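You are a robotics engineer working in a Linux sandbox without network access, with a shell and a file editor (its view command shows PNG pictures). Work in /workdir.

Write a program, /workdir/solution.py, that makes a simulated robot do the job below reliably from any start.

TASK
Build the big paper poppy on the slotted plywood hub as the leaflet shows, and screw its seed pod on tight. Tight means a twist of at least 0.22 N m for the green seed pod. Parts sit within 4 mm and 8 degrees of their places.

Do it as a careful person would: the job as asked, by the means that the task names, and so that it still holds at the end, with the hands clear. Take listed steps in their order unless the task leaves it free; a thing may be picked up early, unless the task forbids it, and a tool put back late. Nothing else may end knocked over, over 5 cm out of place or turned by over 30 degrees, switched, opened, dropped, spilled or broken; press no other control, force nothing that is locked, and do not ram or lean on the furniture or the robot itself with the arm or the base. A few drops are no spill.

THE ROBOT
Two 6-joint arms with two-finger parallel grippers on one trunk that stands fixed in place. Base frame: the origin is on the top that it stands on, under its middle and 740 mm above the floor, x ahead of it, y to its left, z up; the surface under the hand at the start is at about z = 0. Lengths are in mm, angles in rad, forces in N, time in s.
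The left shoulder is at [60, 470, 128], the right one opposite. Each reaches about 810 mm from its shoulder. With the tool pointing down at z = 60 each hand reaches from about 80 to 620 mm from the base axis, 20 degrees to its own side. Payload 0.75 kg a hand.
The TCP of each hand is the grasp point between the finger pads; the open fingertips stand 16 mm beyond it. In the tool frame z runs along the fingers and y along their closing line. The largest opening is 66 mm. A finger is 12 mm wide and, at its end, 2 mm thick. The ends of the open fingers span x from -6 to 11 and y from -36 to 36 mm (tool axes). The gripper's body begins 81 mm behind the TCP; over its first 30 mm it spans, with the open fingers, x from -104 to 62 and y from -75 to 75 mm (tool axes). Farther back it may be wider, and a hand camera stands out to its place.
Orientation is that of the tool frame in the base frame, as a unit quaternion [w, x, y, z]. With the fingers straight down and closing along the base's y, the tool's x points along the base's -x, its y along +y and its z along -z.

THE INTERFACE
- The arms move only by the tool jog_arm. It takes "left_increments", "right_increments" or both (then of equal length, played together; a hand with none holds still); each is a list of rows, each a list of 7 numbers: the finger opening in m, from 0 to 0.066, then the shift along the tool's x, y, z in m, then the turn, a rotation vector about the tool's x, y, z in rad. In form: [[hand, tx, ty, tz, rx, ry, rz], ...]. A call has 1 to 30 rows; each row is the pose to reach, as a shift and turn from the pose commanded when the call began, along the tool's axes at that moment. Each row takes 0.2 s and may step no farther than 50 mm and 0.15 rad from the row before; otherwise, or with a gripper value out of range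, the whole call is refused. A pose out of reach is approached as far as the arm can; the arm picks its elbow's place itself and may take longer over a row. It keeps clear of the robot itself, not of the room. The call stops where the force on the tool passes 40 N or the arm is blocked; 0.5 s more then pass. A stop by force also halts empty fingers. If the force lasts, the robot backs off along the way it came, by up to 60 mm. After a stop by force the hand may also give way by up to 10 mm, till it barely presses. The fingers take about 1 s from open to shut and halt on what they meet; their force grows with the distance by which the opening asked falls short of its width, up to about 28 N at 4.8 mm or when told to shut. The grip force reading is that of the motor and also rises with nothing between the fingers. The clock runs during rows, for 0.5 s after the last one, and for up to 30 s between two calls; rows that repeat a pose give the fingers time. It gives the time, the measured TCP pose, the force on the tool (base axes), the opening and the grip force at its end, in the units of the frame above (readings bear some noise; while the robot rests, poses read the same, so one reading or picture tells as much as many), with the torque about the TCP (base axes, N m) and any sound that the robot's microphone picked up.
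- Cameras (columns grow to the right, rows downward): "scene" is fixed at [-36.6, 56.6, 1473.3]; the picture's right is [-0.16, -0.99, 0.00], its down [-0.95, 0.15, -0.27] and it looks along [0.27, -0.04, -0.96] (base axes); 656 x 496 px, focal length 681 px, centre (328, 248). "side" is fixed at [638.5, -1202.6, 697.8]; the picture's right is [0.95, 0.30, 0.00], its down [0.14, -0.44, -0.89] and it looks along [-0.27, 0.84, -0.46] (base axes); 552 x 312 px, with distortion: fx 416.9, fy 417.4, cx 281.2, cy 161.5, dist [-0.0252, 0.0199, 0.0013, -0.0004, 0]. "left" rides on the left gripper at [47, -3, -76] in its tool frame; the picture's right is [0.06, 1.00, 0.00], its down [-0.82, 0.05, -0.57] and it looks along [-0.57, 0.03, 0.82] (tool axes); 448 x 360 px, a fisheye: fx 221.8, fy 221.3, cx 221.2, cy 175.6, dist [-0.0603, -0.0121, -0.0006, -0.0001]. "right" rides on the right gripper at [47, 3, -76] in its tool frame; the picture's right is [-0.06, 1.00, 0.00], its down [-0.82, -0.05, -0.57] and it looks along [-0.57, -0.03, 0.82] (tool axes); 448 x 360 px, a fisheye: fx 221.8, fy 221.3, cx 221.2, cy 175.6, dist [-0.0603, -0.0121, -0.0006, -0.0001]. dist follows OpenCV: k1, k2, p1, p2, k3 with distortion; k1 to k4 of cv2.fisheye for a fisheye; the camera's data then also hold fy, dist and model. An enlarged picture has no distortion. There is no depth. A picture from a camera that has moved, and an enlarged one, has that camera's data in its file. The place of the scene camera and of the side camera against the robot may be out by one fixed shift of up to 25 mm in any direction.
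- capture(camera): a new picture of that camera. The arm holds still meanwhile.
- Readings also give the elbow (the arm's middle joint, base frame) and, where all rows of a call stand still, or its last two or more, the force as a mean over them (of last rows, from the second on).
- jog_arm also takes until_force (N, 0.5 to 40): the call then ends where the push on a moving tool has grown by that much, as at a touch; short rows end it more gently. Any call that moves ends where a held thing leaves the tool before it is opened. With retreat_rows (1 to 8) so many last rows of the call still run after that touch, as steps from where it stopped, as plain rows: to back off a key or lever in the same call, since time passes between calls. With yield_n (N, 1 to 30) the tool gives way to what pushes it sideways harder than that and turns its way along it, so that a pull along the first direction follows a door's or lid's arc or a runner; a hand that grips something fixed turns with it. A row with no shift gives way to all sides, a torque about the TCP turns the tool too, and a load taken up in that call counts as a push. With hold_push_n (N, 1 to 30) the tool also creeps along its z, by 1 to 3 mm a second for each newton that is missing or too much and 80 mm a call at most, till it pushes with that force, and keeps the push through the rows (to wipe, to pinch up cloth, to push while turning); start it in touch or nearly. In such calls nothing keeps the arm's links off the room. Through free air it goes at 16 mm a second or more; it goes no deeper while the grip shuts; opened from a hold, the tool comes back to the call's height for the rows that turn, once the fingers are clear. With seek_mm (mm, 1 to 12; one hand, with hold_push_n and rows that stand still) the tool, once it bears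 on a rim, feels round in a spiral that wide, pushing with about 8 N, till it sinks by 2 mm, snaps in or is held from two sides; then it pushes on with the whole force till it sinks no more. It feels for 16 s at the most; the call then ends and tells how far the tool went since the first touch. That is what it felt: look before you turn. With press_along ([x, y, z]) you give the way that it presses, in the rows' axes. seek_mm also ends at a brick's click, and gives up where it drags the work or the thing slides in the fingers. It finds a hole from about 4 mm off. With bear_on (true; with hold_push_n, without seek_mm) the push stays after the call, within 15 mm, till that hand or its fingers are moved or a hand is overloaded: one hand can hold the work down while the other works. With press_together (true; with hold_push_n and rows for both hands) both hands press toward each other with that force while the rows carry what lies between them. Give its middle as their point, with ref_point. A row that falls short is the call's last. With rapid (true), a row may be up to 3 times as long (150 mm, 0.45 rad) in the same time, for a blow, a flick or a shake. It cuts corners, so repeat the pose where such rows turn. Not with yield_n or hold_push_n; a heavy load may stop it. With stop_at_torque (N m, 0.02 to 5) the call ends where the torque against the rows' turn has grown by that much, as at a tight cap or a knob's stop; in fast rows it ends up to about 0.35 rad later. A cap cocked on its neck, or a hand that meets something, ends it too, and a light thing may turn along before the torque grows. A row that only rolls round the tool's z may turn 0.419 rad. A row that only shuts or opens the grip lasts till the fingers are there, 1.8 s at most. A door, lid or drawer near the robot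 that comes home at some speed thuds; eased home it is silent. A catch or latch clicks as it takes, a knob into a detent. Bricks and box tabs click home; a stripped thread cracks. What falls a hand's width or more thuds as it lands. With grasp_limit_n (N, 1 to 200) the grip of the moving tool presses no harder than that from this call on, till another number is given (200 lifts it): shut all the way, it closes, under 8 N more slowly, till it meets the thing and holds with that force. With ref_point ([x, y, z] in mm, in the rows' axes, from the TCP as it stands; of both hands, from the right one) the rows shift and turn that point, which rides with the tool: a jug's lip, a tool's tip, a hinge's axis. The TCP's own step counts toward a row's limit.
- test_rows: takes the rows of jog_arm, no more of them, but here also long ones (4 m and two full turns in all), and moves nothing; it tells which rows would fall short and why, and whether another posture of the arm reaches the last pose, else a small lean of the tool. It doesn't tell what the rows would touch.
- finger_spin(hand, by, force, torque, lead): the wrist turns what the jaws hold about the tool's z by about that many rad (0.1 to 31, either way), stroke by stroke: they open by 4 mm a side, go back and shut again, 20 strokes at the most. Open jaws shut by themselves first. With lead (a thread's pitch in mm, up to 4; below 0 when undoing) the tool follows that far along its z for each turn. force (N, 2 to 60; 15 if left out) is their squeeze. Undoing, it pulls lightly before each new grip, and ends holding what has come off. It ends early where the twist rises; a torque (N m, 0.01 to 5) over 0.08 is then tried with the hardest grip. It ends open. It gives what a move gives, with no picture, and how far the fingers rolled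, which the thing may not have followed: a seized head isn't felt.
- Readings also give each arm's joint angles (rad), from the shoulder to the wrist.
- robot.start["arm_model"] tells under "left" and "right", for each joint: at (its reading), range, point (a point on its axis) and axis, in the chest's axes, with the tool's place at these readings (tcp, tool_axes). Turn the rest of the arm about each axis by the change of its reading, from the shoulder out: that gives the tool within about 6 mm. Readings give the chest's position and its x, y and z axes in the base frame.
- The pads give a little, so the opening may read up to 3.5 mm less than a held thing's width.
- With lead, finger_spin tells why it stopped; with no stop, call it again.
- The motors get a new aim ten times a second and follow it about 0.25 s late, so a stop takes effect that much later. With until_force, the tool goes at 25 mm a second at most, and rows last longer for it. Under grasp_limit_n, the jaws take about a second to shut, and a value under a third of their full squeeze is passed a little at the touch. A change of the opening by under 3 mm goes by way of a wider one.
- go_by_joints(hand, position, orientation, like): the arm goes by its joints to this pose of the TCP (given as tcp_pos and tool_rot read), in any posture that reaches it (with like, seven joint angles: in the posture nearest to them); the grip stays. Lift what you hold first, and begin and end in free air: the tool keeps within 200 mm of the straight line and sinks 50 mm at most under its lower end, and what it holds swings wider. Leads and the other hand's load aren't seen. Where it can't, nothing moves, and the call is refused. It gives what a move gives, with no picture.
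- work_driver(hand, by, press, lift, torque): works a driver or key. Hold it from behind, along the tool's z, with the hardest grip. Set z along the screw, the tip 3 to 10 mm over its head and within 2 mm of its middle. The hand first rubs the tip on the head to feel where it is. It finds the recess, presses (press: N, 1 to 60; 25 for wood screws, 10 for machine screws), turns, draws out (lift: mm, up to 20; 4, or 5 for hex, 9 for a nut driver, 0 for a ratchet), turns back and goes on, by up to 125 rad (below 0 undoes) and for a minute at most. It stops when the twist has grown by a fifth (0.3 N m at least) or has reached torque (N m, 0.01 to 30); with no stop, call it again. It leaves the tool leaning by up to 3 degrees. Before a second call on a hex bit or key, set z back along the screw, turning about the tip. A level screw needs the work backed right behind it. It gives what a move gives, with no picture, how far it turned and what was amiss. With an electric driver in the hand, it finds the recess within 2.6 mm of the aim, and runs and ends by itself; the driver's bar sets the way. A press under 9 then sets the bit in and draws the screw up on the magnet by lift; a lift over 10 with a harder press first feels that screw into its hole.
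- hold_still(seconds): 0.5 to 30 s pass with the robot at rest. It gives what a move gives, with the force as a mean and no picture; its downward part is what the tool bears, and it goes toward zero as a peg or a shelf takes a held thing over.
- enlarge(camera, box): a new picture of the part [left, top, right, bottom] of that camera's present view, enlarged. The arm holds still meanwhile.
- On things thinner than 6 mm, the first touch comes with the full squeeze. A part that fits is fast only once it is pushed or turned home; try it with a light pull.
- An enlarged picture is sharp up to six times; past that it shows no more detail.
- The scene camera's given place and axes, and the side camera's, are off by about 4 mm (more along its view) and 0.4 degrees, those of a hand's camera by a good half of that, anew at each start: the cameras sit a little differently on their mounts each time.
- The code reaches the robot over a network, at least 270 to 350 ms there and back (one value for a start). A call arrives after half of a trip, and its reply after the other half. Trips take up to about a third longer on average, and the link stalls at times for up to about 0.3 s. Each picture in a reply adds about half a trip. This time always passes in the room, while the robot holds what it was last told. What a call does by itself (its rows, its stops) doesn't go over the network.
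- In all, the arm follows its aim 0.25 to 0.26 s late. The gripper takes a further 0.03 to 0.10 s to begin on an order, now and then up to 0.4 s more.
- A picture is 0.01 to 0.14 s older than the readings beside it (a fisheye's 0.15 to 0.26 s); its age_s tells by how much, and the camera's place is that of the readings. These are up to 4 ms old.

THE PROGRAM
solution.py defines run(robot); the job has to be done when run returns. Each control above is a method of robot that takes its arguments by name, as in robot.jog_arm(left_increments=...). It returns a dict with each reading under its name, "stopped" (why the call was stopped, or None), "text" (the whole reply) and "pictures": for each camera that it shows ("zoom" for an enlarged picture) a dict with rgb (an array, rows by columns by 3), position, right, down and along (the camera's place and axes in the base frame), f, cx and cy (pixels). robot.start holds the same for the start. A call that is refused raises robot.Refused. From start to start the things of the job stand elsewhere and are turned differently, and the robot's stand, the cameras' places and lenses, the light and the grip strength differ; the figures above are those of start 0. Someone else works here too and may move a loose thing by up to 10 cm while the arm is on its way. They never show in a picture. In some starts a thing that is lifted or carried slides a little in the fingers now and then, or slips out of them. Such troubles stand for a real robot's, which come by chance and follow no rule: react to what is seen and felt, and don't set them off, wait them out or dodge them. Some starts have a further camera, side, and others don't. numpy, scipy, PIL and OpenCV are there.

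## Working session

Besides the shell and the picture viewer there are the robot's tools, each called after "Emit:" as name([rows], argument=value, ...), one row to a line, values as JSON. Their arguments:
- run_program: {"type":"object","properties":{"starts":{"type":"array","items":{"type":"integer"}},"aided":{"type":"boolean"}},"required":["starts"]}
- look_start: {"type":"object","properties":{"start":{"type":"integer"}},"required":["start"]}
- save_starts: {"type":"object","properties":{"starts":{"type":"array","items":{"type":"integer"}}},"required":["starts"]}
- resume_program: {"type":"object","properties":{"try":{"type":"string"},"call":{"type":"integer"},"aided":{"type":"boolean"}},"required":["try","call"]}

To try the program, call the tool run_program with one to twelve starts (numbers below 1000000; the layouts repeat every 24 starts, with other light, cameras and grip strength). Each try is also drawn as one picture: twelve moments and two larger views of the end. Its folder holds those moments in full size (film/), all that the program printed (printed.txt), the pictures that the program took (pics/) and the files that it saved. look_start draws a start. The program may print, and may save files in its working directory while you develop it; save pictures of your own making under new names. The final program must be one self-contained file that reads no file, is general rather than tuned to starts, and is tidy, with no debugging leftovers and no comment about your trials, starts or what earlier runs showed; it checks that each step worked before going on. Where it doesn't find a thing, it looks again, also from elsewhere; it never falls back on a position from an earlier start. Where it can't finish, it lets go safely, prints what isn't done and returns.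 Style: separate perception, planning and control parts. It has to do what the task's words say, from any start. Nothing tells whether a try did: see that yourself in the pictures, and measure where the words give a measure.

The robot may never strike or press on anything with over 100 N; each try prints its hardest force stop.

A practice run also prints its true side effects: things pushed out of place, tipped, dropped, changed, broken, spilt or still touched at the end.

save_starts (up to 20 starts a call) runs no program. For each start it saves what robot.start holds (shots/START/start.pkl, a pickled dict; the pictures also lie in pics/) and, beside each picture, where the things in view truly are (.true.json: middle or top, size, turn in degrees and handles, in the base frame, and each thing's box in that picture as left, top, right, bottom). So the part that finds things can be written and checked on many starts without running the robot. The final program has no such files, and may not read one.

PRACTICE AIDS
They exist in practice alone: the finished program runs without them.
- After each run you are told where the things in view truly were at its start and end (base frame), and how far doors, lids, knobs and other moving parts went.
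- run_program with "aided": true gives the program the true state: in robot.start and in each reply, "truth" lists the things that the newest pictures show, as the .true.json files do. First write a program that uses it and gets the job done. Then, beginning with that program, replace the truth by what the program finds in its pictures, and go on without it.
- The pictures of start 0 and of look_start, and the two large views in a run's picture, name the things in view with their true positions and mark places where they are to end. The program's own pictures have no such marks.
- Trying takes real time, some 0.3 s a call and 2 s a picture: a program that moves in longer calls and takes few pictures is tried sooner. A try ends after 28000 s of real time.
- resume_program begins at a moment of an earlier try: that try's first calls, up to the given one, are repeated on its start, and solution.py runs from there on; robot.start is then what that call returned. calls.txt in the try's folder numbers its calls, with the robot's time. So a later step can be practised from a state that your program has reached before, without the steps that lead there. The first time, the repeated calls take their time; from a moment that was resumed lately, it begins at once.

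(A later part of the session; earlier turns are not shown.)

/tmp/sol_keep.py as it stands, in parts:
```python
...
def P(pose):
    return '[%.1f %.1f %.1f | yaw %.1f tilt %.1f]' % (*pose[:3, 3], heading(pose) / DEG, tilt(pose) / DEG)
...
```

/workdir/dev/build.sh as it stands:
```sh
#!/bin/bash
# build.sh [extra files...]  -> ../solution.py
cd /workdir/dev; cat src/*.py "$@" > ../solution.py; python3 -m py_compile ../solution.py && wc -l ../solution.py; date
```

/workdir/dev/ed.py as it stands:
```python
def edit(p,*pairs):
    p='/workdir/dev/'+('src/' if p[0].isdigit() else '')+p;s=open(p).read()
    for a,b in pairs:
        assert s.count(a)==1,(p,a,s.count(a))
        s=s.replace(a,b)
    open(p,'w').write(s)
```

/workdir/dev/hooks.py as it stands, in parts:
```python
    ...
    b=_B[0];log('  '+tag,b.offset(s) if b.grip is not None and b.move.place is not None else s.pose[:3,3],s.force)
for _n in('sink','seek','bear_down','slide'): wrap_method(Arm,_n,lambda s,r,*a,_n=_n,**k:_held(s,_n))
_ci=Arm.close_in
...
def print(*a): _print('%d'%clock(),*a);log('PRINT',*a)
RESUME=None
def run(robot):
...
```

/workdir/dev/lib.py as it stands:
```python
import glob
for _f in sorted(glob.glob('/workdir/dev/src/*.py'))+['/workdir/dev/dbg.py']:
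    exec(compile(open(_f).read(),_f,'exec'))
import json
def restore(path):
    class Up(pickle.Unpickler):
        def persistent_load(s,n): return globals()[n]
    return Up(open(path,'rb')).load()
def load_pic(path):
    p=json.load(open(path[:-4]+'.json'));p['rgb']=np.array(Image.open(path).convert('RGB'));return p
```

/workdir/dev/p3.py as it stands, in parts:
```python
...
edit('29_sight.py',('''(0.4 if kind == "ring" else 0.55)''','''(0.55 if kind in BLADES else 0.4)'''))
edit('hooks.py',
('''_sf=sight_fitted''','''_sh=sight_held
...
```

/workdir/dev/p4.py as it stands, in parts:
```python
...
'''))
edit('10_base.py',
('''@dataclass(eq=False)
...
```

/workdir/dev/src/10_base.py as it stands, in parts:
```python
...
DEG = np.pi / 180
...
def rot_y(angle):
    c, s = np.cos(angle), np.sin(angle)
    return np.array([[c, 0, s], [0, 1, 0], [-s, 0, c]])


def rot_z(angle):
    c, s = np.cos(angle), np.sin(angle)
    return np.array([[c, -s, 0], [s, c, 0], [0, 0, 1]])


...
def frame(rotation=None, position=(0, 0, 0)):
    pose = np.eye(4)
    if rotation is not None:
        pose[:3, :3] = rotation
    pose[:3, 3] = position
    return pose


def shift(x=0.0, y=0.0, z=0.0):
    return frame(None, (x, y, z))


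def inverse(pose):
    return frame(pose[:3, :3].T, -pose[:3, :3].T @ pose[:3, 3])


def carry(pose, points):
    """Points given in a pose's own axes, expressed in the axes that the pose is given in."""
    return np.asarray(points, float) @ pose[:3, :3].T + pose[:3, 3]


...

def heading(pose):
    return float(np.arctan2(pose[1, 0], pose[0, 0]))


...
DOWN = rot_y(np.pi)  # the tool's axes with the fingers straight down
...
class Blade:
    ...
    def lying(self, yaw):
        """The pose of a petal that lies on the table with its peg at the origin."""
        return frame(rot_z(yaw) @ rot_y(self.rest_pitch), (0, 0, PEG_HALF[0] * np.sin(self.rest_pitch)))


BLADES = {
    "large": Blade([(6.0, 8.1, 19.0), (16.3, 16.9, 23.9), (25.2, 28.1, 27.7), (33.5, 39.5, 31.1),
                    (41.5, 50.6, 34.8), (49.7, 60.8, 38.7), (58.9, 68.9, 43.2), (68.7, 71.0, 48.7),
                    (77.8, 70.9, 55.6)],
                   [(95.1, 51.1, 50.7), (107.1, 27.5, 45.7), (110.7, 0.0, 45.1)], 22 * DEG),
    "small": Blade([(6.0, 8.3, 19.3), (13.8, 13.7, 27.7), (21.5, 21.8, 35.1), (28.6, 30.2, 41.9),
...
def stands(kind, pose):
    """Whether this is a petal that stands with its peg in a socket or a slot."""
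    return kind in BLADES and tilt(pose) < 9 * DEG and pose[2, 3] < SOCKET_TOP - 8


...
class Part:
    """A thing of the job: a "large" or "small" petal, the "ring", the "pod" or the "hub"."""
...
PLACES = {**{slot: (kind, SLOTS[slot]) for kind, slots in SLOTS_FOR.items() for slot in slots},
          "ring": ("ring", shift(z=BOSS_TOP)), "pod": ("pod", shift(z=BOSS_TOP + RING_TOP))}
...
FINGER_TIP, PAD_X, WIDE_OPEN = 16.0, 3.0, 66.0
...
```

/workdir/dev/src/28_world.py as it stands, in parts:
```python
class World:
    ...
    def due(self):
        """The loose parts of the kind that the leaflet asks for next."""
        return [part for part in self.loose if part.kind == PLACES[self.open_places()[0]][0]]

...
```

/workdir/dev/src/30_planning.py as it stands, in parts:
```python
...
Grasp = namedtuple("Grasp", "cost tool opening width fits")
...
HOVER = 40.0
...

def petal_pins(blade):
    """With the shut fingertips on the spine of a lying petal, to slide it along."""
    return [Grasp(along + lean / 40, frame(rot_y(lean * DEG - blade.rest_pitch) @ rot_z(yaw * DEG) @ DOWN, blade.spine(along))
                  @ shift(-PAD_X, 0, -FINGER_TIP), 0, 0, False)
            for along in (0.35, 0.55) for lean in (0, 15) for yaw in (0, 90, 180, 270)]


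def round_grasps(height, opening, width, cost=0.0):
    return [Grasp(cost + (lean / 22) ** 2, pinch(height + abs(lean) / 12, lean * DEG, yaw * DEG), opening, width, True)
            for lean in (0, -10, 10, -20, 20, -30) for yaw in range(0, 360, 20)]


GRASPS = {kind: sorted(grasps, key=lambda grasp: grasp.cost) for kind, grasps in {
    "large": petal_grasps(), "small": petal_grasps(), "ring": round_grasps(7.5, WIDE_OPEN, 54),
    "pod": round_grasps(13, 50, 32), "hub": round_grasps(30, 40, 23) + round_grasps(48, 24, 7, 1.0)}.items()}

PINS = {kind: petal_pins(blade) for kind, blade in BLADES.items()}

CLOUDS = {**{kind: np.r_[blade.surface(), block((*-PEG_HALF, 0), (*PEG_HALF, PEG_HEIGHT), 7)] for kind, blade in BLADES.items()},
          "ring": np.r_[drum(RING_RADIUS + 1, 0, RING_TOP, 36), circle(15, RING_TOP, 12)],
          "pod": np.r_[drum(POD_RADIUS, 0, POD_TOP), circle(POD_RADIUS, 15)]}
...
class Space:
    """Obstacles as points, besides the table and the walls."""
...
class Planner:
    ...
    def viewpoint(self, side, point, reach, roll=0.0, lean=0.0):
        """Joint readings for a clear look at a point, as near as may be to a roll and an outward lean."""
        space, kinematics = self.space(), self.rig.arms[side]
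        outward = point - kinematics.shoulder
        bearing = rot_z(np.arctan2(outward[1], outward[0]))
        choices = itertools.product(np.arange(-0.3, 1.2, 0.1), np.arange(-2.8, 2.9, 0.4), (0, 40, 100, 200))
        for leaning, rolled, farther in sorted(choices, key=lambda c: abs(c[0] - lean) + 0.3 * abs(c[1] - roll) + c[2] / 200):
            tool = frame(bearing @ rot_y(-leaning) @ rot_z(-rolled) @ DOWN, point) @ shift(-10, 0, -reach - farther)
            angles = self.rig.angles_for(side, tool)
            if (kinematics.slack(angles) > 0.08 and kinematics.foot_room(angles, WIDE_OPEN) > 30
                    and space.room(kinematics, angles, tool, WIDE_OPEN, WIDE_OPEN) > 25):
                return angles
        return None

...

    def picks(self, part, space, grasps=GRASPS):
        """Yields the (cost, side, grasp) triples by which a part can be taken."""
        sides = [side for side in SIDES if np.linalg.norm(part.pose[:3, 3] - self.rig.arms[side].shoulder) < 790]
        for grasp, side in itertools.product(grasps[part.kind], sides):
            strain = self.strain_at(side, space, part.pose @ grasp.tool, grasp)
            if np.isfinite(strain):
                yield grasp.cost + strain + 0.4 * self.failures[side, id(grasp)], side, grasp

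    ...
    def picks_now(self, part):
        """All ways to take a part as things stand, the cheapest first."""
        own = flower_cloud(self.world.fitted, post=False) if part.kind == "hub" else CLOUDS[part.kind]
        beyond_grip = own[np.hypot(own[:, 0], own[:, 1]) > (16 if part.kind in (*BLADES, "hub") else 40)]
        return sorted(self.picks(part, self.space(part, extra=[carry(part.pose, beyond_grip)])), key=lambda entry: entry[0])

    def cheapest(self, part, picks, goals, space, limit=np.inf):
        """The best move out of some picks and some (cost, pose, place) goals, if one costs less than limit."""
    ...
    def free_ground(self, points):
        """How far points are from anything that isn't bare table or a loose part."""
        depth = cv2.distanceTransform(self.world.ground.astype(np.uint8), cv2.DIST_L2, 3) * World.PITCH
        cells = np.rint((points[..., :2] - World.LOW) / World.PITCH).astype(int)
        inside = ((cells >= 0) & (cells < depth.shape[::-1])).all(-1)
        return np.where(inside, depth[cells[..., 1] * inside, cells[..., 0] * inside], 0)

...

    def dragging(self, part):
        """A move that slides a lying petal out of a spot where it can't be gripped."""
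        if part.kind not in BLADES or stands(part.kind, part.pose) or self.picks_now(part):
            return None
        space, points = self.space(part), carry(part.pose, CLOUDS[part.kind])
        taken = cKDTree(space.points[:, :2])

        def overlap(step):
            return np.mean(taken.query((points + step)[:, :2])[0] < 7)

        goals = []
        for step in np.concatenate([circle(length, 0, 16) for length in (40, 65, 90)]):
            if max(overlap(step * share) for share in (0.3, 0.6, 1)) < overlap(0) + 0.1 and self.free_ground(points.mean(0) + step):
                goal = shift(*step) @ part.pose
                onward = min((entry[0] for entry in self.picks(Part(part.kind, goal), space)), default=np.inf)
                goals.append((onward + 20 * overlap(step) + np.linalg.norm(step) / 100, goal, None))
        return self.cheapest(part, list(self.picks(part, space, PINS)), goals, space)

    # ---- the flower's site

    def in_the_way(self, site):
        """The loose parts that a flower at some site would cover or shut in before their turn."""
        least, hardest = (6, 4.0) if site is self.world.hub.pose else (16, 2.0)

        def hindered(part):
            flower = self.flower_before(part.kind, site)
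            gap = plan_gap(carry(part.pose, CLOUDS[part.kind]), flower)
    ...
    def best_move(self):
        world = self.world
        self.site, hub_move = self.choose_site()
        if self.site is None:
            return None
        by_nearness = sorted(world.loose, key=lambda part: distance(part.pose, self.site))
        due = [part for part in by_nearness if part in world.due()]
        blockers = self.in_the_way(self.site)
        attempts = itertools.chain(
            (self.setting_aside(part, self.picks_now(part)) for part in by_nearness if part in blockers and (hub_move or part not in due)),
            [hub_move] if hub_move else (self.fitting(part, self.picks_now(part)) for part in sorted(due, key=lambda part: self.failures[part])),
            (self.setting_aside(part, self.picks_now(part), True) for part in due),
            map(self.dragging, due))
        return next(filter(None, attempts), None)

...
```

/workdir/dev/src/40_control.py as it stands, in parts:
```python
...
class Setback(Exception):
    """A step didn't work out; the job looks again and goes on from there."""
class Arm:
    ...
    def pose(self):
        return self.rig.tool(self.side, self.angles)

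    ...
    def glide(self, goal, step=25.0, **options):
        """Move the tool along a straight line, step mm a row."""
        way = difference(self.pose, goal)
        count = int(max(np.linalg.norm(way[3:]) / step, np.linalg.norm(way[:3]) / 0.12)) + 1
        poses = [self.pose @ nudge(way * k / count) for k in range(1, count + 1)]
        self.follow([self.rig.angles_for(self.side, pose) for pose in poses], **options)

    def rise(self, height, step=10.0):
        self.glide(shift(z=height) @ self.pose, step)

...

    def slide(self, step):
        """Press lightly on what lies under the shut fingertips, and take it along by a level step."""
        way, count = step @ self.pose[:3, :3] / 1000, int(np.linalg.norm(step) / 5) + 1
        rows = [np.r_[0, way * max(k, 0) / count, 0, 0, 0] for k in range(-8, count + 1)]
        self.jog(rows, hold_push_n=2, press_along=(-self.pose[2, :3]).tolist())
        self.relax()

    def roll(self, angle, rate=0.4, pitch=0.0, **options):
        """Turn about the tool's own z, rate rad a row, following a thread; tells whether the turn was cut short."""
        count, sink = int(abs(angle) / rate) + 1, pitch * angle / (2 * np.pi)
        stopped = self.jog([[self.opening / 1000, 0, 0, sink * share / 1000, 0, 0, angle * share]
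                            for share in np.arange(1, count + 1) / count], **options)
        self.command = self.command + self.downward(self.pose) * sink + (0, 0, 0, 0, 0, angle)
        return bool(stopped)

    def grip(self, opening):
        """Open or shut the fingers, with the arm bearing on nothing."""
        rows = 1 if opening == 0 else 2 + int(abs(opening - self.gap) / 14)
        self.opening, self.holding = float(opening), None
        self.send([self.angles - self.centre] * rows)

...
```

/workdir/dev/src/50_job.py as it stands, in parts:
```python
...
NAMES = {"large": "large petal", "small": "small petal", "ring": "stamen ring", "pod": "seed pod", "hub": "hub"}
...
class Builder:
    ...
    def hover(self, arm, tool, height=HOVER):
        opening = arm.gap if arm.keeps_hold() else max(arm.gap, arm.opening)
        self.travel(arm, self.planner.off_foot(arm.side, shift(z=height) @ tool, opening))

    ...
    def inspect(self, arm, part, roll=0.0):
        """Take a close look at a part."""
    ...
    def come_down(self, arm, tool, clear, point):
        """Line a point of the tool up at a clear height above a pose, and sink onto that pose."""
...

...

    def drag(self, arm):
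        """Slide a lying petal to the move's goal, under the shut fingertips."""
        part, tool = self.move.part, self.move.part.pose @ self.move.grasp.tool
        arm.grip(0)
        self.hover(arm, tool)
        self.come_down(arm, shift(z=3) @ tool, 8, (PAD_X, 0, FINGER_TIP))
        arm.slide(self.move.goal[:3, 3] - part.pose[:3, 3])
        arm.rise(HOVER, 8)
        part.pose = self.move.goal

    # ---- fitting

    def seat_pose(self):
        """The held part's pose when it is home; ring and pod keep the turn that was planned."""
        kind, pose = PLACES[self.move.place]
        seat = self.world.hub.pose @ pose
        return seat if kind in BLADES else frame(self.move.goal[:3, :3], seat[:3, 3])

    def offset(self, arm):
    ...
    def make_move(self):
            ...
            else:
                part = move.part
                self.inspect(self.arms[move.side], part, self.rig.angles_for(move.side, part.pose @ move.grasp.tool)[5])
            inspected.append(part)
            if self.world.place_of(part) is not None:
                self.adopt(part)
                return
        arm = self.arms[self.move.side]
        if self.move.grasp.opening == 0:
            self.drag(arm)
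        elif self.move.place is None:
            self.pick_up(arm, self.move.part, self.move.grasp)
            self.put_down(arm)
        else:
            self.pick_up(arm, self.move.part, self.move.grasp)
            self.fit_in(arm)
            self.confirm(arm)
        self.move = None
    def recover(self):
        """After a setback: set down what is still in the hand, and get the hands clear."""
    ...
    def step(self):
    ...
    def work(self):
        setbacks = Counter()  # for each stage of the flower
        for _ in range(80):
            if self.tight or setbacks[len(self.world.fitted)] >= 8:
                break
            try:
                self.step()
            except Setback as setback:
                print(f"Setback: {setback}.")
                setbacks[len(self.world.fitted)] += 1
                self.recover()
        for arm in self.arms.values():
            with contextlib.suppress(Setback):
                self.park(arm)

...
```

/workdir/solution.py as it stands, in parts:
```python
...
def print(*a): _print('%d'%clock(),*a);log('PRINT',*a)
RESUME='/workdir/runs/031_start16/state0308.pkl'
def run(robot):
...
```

View /workdir/v/out.png

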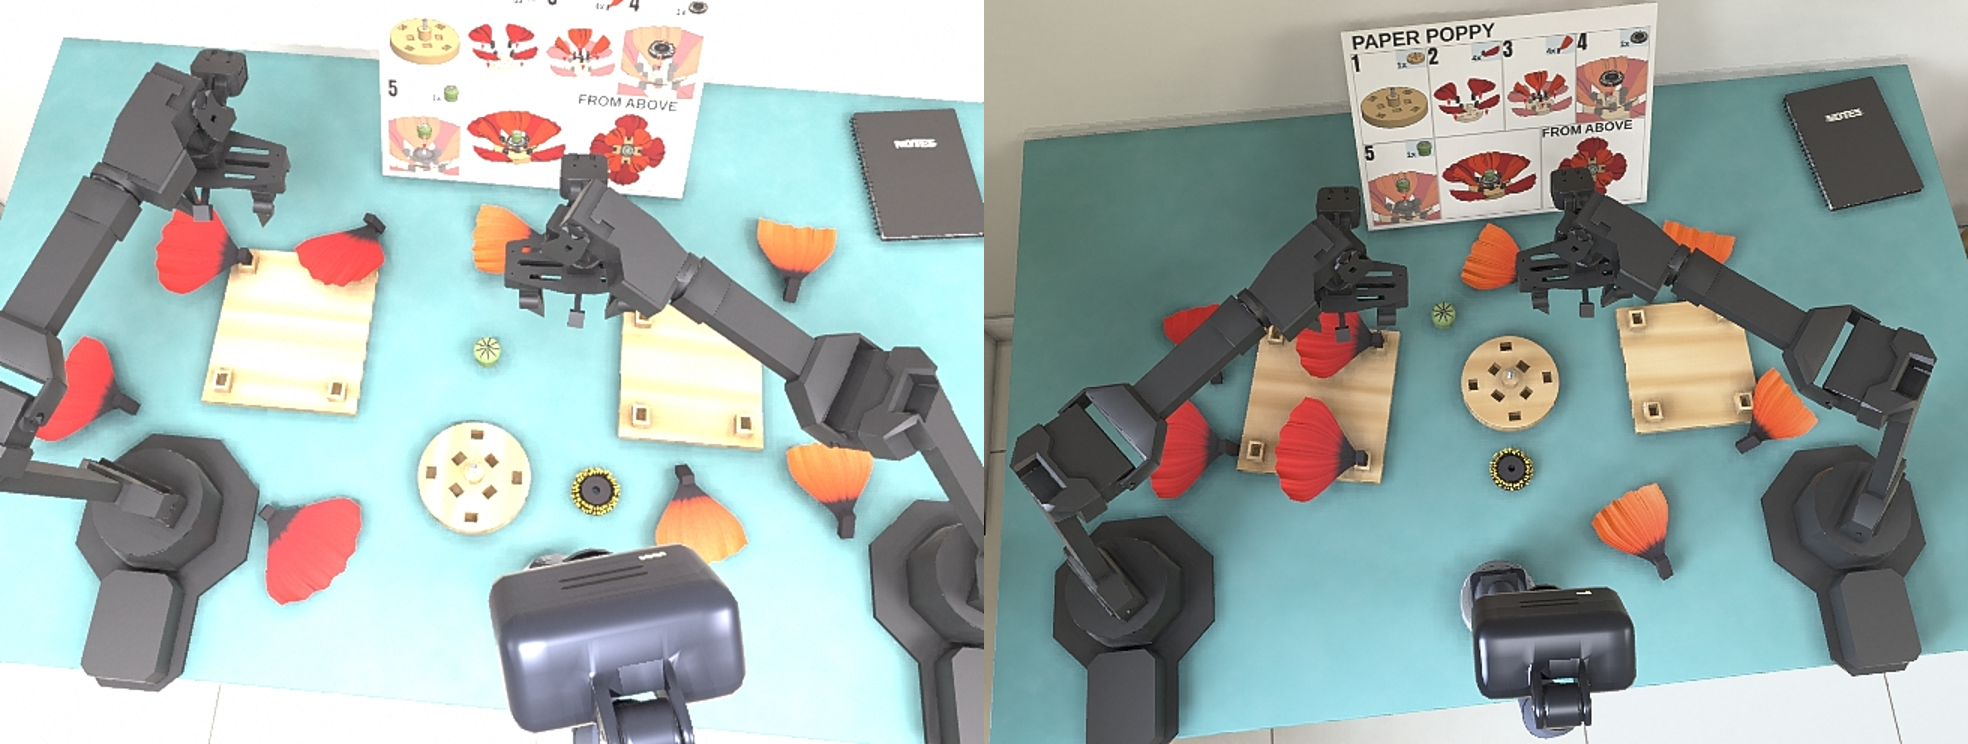

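```bash
cd /workdir/dev; python3 - <<'E'
from ed import edit
import re
s=open('src/30_planning.py').read()
a=s.index('def petal_pins');b=s.index('def round_grasps')
s=s[:a]+'''def petal_pushes(blade, pose):
    """Yields the ways to push a lying petal: the fingers' opening, the tool's poses to choose from, and the motion.

    The shut fingertips beside its blade swing it round its peg; the open fingers astride its neck draw it along.
    """
    peg, ahead = shift(*pose[:2, 3]), rot_z(bearing(carry(pose, blade.middle) - pose[:3, 3]))

    def tools(edge, turns):
        tips = (*edge[:2], max(edge[2] - 11, 7.0))
        return [frame(ahead @ turn @ DOWN, tips) @ shift(-PAD_X, 0, -FINGER_TIP) for turn in turns]

    for sign in (1, -1):
        beside = carry(pose, blade.side(0.62) * (1, sign, 1)) + ahead @ (-10, 9 * sign, 0)
        turns = [rot_y(lean * DEG) @ rot_z(yaw * DEG) for lean in (0, 15, -15) for yaw in range(0, 360, 60)]
        for angle in (30, 45, 65):
            yield 0.0, tools(beside, turns), peg @ frame(rot_z(-sign * angle * DEG)) @ inverse(peg)
    neck = blade.side(np.linspace(0, 1, 40))
    neck = carry(pose, neck[np.abs(neck[:, 1] - 28).argmin()] * (1, 0, 1)) - 8 * ahead[:, 0]
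    turns = [rot_y(lean * DEG) @ rot_z(yaw * DEG) for lean in (0, 8, -8, 16, -16, 24, -30) for yaw in (0, 180)]
    for length in (40, 65):
        yield WIDE_OPEN, tools(neck, turns), shift(*length * ahead[:, 0])


'''+s[b:]
s=s.replace("PINS = {kind: petal_pins(blade) for kind, blade in BLADES.items()}\n\n","")
a=s.index('    def dragging');b=s.index("    # ---- the flower's site")
s=s[:a]+'''    def pushing(self, part, space=None):
        """A move that pushes a petal which can't be gripped to where it can, if need be by way of a second push."""
        first = space is None
        if first and (part.kind not in BLADES or stands(part.kind, part.pose) or self.picks_now(part)):
            return None
        space, blade, points = space or self.space(part), BLADES[part.kind], carry(part.pose, CLOUDS[part.kind])
        taken, with_it, moves = cKDTree(space.points[:, :2]), Space(space.points, points), []

        def overlap(motion):
            return np.mean(taken.query(carry(motion, points)[:, :2])[0] < 7)

        for opening, tools, motion in petal_pushes(blade, part.pose):
            goal = motion @ part.pose
            middle = carry(goal, blade.middle)
            if overlap(motion) > overlap(np.eye(4)) + 0.03 or not self.free_ground(middle):
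                continue
            grasps = [Grasp(index / 40, inverse(part.pose) @ tool, opening, opening, False) for index, tool in enumerate(tools)]
            move = self.cheapest(part, list(self.picks(part, with_it, grasps)), [(20 * overlap(motion), goal, None)], space)
            if move:
                pushed = Part(part.kind, shift(*goal[:2, 3]) @ blade.lying(bearing(middle - goal[:3, 3])))
                onward = min((cost for cost, _, _ in self.picks(pushed, space)), default=np.inf)
                second = first and np.isinf(onward) and self.pushing(pushed, space)
                moves.append(move._replace(cost=move.cost + (3 + second.cost if second else onward)))
        return min((move for move in moves if np.isfinite(move.cost)), key=lambda move: move.cost, default=None)

'''+s[b:]
s=s.replace("map(self.dragging, due)","map(self.pushing, due)")
s=s.replace("def picks(self, part, space, grasps=GRASPS):","def picks(self, part, space, grasps=None):").replace("itertools.product(grasps[part.kind], sides)","itertools.product(grasps or GRASPS[part.kind], sides)")
s=s.replace('''        outward = point - kinematics.shoulder
        bearing = rot_z(np.arctan2(outward[1], outward[0]))
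''','''        outward = rot_z(bearing(point - kinematics.shoulder))
''').replace("frame(bearing @ rot_y(-leaning)","frame(outward @ rot_y(-leaning)")
open('src/30_planning.py','w').write(s)
edit('10_base.py',('''def heading(pose):
    return float(np.arctan2(pose[1, 0], pose[0, 0]))
''','''def bearing(vector):
    return float(np.arctan2(vector[1], vector[0]))


def heading(pose):
    return bearing(pose[:, 0])
'''))
E
grep -n "bearing" src/*.py | head -20
cat > a_p.py <<'E'
exec(open('/workdir/dev/lib.py').read())
import sys
for path in ('/workdir/runs/031_start16/state0308.pkl','/workdir/runs/031_start14/state0391.pkl'):
    b,st=restore(path);pl=b.planner
    print([ (p.kind,P(p.pose)) for p in b.world.due()])
    for d in (0,3,7):
        pl.daring=d
        for p in b.world.due():
            t=time.time();m=pl.pushing(p)
            print(d,P(p.pose),len(pl.picks_now(p)),None if m is None else (round(m.cost,1),m.grasp.opening,P(m.goal),P(p.pose@m.grasp.tool)),round(time.time()-t,1))
E
python3 a_p.py
```

```text
src/10_base.py:89:def bearing(vector):
src/10_base.py:94:    return bearing(pose[:, 0])
src/30_planning.py:35:    peg, ahead = shift(*pose[:2, 3]), rot_z(bearing(carry(pose, blade.middle) - pose[:3, 3]))
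src/30_planning.py:171:        outward = rot_z(bearing(point - kinematics.shoulder))
src/30_planning.py:361:                pushed = Part(part.kind, shift(*goal[:2, 3]) @ blade.lying(bearing(middle - goal[:3, 3])))
src/40_control.py:190:        """Open or shut the fingers, with the arm bearing on nothing."""
src/50_job.py:364:        """Turn the pod on by one stroke, bearing on it so that the hub stays put; tells whether it came to a stop."""
src/50_job.py:375:        """Twist the seated pod, bearing on it harder each time that the hub gives way first."""
[('large', '[75.1 352.6 2.2 | yaw -120.0 tilt 22.0]')]
0 [75.1 352.6 2.2 | yaw -120.0 tilt 22.0] 0 None 0.0
3 [75.1 352.6 2.2 | yaw -120.0 tilt 22.0] 0 (np.float64(9.5), 0.0, '[75.1 352.6 2.2 | yaw -90.0 tilt 22.0]', '[-13.6 337.7 23.2 | yaw 60.0 tilt 165.0]') 0.4
7 [75.1 352.6 2.2 | yaw -120.0 tilt 22.0] 0 (np.float64(7.9), 0.0, '[75.1 352.6 2.2 | yaw -90.0 tilt 22.0]', '[-13.6 337.7 23.2 | yaw 60.0 tilt 165.0]') 0.2
[('small', '[175.0 -356.9 3.9 | yaw -54.0 tilt 41.0]')]
0 [175.0 -356.9 3.9 | yaw -54.0 tilt 41.0] 0 None 0.0
3 [175.0 -356.9 3.9 | yaw -54.0 tilt 41.0] 0 (np.float64(8.3), 0.0, '[175.0 -356.9 3.9 | yaw -84.0 tilt 41.0]', '[255.5 -374.7 24.3 | yaw 126.0 tilt 180.0]') 0.1
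7 [175.0 -356.9 3.9 | yaw -54.0 tilt 41.0] 5 None 0.0
```

```bash
cd /workdir/dev; python3 - <<'E'
from ed import edit
s=open('src/50_job.py').read()
a=s.index('    def drag(self');b=s.index("    # ---- fitting")
s=s[:a]+'''    def push(self, arm):
        """Push a lying petal toward the move's goal, and see that it has gone along."""
        part, grasp, start = self.move.part, self.move.grasp, self.move.part.pose
        arm.grip(grasp.opening)
        self.hover(arm, start @ grasp.tool)
        self.come_down(arm, start @ grasp.tool, 24, (PAD_X, 0, FINGER_TIP))
        arm.glide(self.move.goal @ grasp.tool, 4)
        arm.rise(HOVER, 8)
        part.pose = self.move.goal
        self.inspect(arm, part)
        tip = BLADES[part.kind].tip
        if np.linalg.norm(carry(part.pose, tip) - carry(start, tip)) < 12:
            raise Setback(f"the {NAMES[part.kind]} hasn't followed the push")

'''+s[b:]
open('src/50_job.py','w').write(s)
edit('50_job.py',('''        if self.move.grasp.opening == 0:
            self.drag(arm)''','''        if self.move.grasp.width == self.move.grasp.opening:
            self.push(arm)'''),
('''        setbacks = Counter()  # for each stage of the flower
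        for _ in range(80):
            if self.tight or setbacks[len(self.world.fitted)] >= 8:
                break
            try:
                self.step()
            except Setback as setback:
                print(f"Setback: {setback}.")
                setbacks[len(self.world.fitted)] += 1
                self.recover()
''','''        patience = Counter({stage: 20 for stage in range(len(PLACES) + 1)})  # steps left for each stage of the flower
        while not self.tight and patience[len(self.world.fitted)] > 0:
            patience[len(self.world.fitted)] -= 1
            try:
                self.step()
            except Setback as setback:
                print(f"Setback: {setback}.")
                patience[len(self.world.fitted)] -= 1
                self.recover()
'''))
s=open('src/40_control.py').read()
a=s.index('    def slide(self');b=s.index("    def roll(self")
s=s[:a]+s[b:]
open('src/40_control.py','w').write(s)
s=open('hooks.py').read()
s=s.replace("('sink','seek','bear_down','slide')","('sink','seek','bear_down')").replace("RESUME=None","RESUME='/workdir/runs/031_start16/state0308.pkl'")
open('hooks.py','w').write(s)
E
./build.sh dbg.py hooks.py
```

```text
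2514 ../solution.py
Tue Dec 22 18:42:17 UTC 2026
```

Emit:
resume_program(try="031_start16", call=308, aided=true)

```text
start 16: the program ran to its end; ended at 2831 s after 991 calls; force stops 0; side effects: none; picture: runs/035_start16/film.png
truly, at the start (base frame, mm): slotted plywood hub middle [141.0, 108.0, 30.0], turned 1.0 degrees; large red petal middle [204.0, 603.0, 8.0], turned 80.0 degrees; large red petal middle [407.0, 490.0, 36.0], turned 90.0 degrees; large red petal middle [46.0, 305.0, 8.0], turned -122.0 degrees; large red petal middle [434.0, 301.0, 21.0], turned 159.0 degrees; small orange petal middle [117.0, -158.0, 9.0], turned -167.0 degrees; small orange petal middle [473.0, 85.0, 9.0], turned 94.0 degrees; small orange petal middle [170.0, -327.0, 9.0], turned 12.0 degrees; small orange petal middle [483.0, -290.0, 9.0], turned -5.0 degrees; black stamen ring middle [138.0, -40.0, 6.0], turned 103.0 degrees; green seed pod middle [307.0, 108.0, 15.0], turned -170.0 degrees; large petal board middle [321.0, 363.0, 14.0], turned -90.0 degrees; small petal board middle [304.0, -154.0, 14.0], turned -90.0 degrees; leaflet middle [667.0, 69.0, 133.0], turned -90.0 degrees
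truly, at the end (base frame, mm): slotted plywood hub middle [212.0, 65.0, 30.0], turned 52.0 degrees; large red petal middle [296.0, -1.0, 30.0], turned -38.0 degrees; large red petal middle [129.0, 130.0, 30.0], turned 142.0 degrees; large red petal middle [147.0, -19.0, 30.0], turned -128.0 degrees; large red petal middle [277.0, 148.0, 30.0], turned 52.0 degrees; small orange petal middle [140.0, 55.0, 47.0], turned -173.0 degrees; small orange petal middle [285.0, 74.0, 47.0], turned 7.0 degrees; small orange petal middle [221.0, -8.0, 47.0], turned -83.0 degrees; small orange petal middle [203.0, 137.0, 47.0], turned 97.0 degrees; black stamen ring middle [213.0, 65.0, 45.0], turned -21.0 degrees; green seed pod middle [178.0, 38.0, 52.0], turned -160.0 degrees
812 Setback: the large petal doesn't sit right.
934 Setback: the large petal doesn't sit right.
1472 Setback: the seed pod doesn't sit right.
1622 Setback: no arm can get on from here.
1772 Setback: no arm can get on from here.
1922 Setback: no arm can get on from here.
2072 Setback: no arm can get on from here.
2222 Setback: no arm can get on from here.
2371 Setback: no arm can get on from here.
2522 Setback: no arm can get on from here.
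2671 Setback: no arm can get on from here.
2822 Setback: no arm can get on from here.
2830 Not done: 1 x seed pod not fitted, the seed pod is not screwed tight.
```

```bash
cd /workdir/dev; cat lg.sh; grep -v "^ *[0-9]* *f[0-9]*_\|SURVEY" ../runs/035_start16/log.txt | awk '$1<1000' | cut -c1-220 | head -120
```

```text
#!/bin/bash
# lg.sh run from to [all]
f=/workdir/runs/$1/log.txt
sed -E 's/(left|right) joints allow a turn about the tool.s z of: \[[^]]*\]( \/ )?//g; s/stops so far: [0-9]+, the hardest at [0-9]+ N( \/ )?//' $f | grep -vE "robot: None *$" | awk -v a=${2:-0} -v b=${3:-99999} '$1>=a && $1<=b' | { if [ -n "$4" ]; then cat; else grep -v " f[0-9][0-9][0-9]_"; fi; } | cut -c1-200
 584 STEP call 308 fitted ['0', '2', '6']
 600 PLAN left large [75.1 352.6 2.2 | yaw -120.0 tilt 22.0]->None [75.1 352.6 2.2 | yaw -90.0 tilt 22.0] cost 9.5 lean 7
 604   inspected [85.1 356.4 0.6 | yaw -121.2 tilt 21.4] T[77.5 355.3 1.2 | yaw -122.0 tilt 22.0]
 604 PLAN left large [85.1 356.4 0.6 | yaw -121.2 tilt 21.4]->None [85.1 356.4 0.6 | yaw -76.2 tilt 21.4] cost 11.2 lean 6
 608   gap 0.00 23.90
 619   close_in [0.9, 1.3, 0.7] [1.2, 0.3, 0.8] [-0.9, -0.6, 0.2] [0.2, 0.8, -0.2]
 621   sink [ -3.9 344.9  22.3] [-0.2 -0.9  1.3]
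 629   inspected [90.0 348.0 1.4 | yaw -87.5 tilt 20.7] T[81.9 348.3 1.2 | yaw -87.0 tilt 22.0]
 629 STEP call 328 fitted ['0', '2', '6']
 646 PLAN left large [90.0 348.0 1.4 | yaw -87.5 tilt 20.7]->None [92.2 308.0 1.4 | yaw -87.5 tilt 20.7] cost 2.0 lean 3
 650   inspected [89.8 348.0 0.7 | yaw -87.2 tilt 21.1] T[81.9 348.3 1.2 | yaw -87.0 tilt 22.0]
 650 PLAN left large [89.8 348.0 0.7 | yaw -87.2 tilt 21.1]->None [92.0 308.0 0.7 | yaw -87.2 tilt 21.1] cost 1.9 lean 3
 659   close_in [0.1, 0.4, -0.9]
 660   sink [ 92.1 313.8  23.1] [-0.6  0.6 16.3]
 667   inspected [93.9 307.5 1.8 | yaw -88.2 tilt 21.3] T[86.0 308.3 1.2 | yaw -89.0 tilt 22.0]
 667 STEP call 346 fitted ['0', '2', '6']
 683 PLAN left large [93.9 307.5 1.8 | yaw -88.2 tilt 21.3]->4 [192.5 13.8 2.4 | yaw -130.4 tilt 0.0] cost 0.5 lean 4
 687   inspected [94.2 308.0 0.7 | yaw -88.7 tilt 21.4] T[86.0 308.3 1.2 | yaw -89.0 tilt 22.0]
 687 PLAN left large [94.2 308.0 0.7 | yaw -88.7 tilt 21.4]->4 [192.5 13.8 2.4 | yaw -130.4 tilt 0.0] cost 0.5 lean 4
 694   close_in [0.6, -0.6, 0.2]
 695   sink [ 94.8 290.8  35.1] [ 0.  -0.7  1.7]
 697   gap 14.50 31.80
 702   grip True (-0.0 0.5 0.1 deg, -4.64 0.91 -1.70 mm) T[175.4 3.0 44.3 | yaw -130.0 tilt 2.0] [184.2 4.1 39.8 | yaw -129.7 tilt 1.2]
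 702   offset [18.3 -1.  37.3] kin [12.8  1.1 37.1]
 709   close_in [-1.1, -0.5, 0.5] [-0.2, 0.5, -0.4]
 709   offset [ 5.2 -2.7 20.6] kin [-0.3 -0.7 19.3]
 714   close_in [0.7, -0.5, 0.3] [0.2, -0.4, 0.8]
 714   offset [ 5.7 -1.6 22.2] kin [ 0.3  0.4 20.9]
 719   close_in [-0.7, -0.2, -0.9] [-0.4, -0.2, -0.1]
 719   offset [ 5.7 -2.3 21. ] kin [ 0.5 -0.3 20.1]
 722   sink [ 0.2  0.1 12.6] [-0.6 -0.2 10.8]
 722    robot: None the left tool went since the first touch: [0.5, -0.7, 0.0]
 740   seek [ 0.4  1.1 12.5] [-1.5  2.3 -0.2]
 743   grip True (0.1 0.1 -0.0 deg, -4.50 0.97 -1.95 mm) T[169.7 -1.8 50.5 | yaw -130.0 tilt 0.0] [178.7 -0.8 46.0 | yaw -130.3 tilt 0.6]
 743   offset [25.3  0.6 44.6] kin [19.9  2.1 43.2]
 757   close_in [-1.3, 0.2, 0.4] [0.4, 0.8, -0.6] [-0.2, -0.9, -0.1] [-0.7, 0.6, 0.2] [-0.3, -1.0, 0.3]
 757   offset [ 6.2 -2.  21.5] kin [ 1.2  0.1 20.3]
 762   close_in [0.8, 1.0, 0.1] [0.0, -0.1, -0.7]
 762   offset [ 5.3 -2.  20.5] kin [-0.2 -0.  19.1]
 773   close_in [-0.0, -1.0, -0.3] [0.1, 0.6, 0.1] [0.9, -0.3, 1.2] [0.5, -0.6, -0.3] [-1.1, 0.9, -0.7]
 773   offset [ 5.5 -3.1 20.9] kin [ 0.5 -1.3 19.4]
 776   sink [ 0.8 -0.2 12.2] [ 0.8  0.  12. ]
 779   bear_down [ 1.9  1.4 12.2] [ 0.5 -1.7 14.5]
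 781   bear_down [ 1.8  1.4 12.1] [ 1.7 -2.  13.3]
 782   bear_down [ 1.9  1.4 12.1] [ 0.6 -1.2 13.7]
 783   bear_down [ 1.9  1.5 12.1] [ 0.4 -1.6 13.4]
 783   let go [ 1.9  1.5 12.1] [ 0.4 -1.6 13.4]
 787   confirm 4 (0.5 3.5 -0.1 deg, -0.72 0.00 -12.44 mm) T[180.2 14.8 23.7 | yaw -125.0 tilt 33.0]
 790   gap 0.10 24.70
 793   close_in [0.0, -0.5, 0.6]
 794   sink [188.3  11.9  40.3] [-0.4 -0.9  2.1]
 796   bear_down [187.   17.   28.1] [ 1.1 -0.4 10.8]
 797   bear_down [187.2  17.1  27.9] [ 1.  -3.6 23. ]
 799   bear_down [187.2  17.   27.9] [-0.3 -1.8 23.5]
 800   bear_down [187.2  17.   27.8] [ 0.8 -0.8 25.6]
 804   confirm 4 None T[168.6 11.6 20.7 | yaw -122.0 tilt 32.0]
 807   confirm 4 None T[168.6 11.6 20.7 | yaw -122.0 tilt 32.0]
 812   confirm 4 None T[168.6 11.6 20.7 | yaw -122.0 tilt 32.0]
 812 PRINT Setback: the large petal doesn't sit right.
 812 STEP call 436 fitted ['0', '2', '6']
 830 PLAN right large [190.8 18.1 2.9 | yaw -130.7 tilt 3.7]->4 [190.8 18.1 2.9 | yaw -130.7 tilt 0.0] cost 0.9 lean 4
 852   inspected [178.2 8.0 15.8 | yaw -122.7 tilt 30.1] T[168.6 11.6 20.7 | yaw -122.0 tilt 32.0]
 852 PLAN left large [178.2 8.0 15.8 | yaw -122.7 tilt 30.1]->4 [190.8 18.1 2.9 | yaw -130.7 tilt 0.0] cost 0.8 lean 12
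 881   close_in [-0.8, 1.0, 0.9] [0.3, -0.6, -1.3]
 883   sink [162.2  -5.5  48.9] [ 0.1 -1.2  1.2]
 885   gap 14.80 32.10
 890   grip True (0.7 -0.2 0.1 deg, -3.78 1.19 -1.54 mm) T[175.1 5.6 47.4 | yaw -130.0 tilt 1.0] [184.7 6.6 41.7 | yaw -130.3 tilt 0.8]
 890   offset [18.9  0.8 41. ] kin [13.1  3.5 38.9]
 898   close_in [-2.5, -0.4, 0.5] [0.1, -0.0, 0.4]
 898   offset [ 4.8 -2.3 21.8] kin [ 0.3 -0.  20.1]
 901   close_in [-0.0, -0.1, 0.6]
 901   offset [ 4.7 -2.  22.6] kin [-0.   0.  20.5]
 910   close_in [0.6, -0.7, 0.5] [-0.8, -0.1, -0.8] [0.4, 1.1, 0.6] [0.3, 0.1, -0.9]
 910   offset [ 4.8 -1.6 21.3] kin [-0.2  0.1 19.2]
 912   sink [ 0.4  0.9 11.7] [ 0.7  0.8 11.1]
 915   bear_down [ 1.8  2.7 11.4] [ 2.1 -1.2 13.9]
 917   bear_down [ 2.   2.6 11.3] [ 0.7  1.  12.2]
 918   bear_down [ 2.3  2.6 11.5] [ 1.6 -0.9 13.7]
 920   bear_down [ 2.5  2.4 11.5] [-0.1  2.5 12.1]
 920   let go [ 2.5  2.4 11.5] [-0.1  2.5 12.1]
 923   confirm 4 None T[179.9 14.6 22.7 | yaw -127.0 tilt 32.0]
 926   confirm 4 None T[179.9 14.6 22.7 | yaw -127.0 tilt 32.0]
 929   confirm 4 None T[179.9 14.6 22.7 | yaw -127.0 tilt 32.0]
 934   confirm 4 None T[179.9 14.6 22.7 | yaw -127.0 tilt 32.0]
 934 PRINT Setback: the large petal doesn't sit right.
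 934 STEP call 499 fitted ['0', '2', '6']
 952 PLAN right large [190.9 17.3 3.2 | yaw -130.5 tilt 3.7]->4 [190.9 17.3 3.2 | yaw -130.5 tilt 0.0] cost 1.2 lean 4
 973   inspected [187.1 13.4 21.5 | yaw -127.2 tilt 31.5] T[179.9 14.6 22.7 | yaw -127.0 tilt 32.0]
 973 PLAN right large [187.1 13.4 21.5 | yaw -127.2 tilt 31.5]->4 [190.9 17.3 3.2 | yaw -130.5 tilt 0.0] cost 1.1 lean 12
 981   close_in [0.1, 0.5, -1.5] [0.2, 0.2, -0.2]
 983   sink [172.9  -3.1  54.7] [0.8 0.7 1.5]
 984   gap 14.50 31.80
 988   grip True (0.8 -0.0 0.4 deg, -0.53 0.67 -0.90 mm) T[172.1 4.6 45.4 | yaw -130.0 tilt 1.0] [179.8 2.0 43.8 | yaw -129.6 tilt 1.1]
 988   offset [20.2 -0.4 40.5] kin [19.7  1.3 40.4]
```

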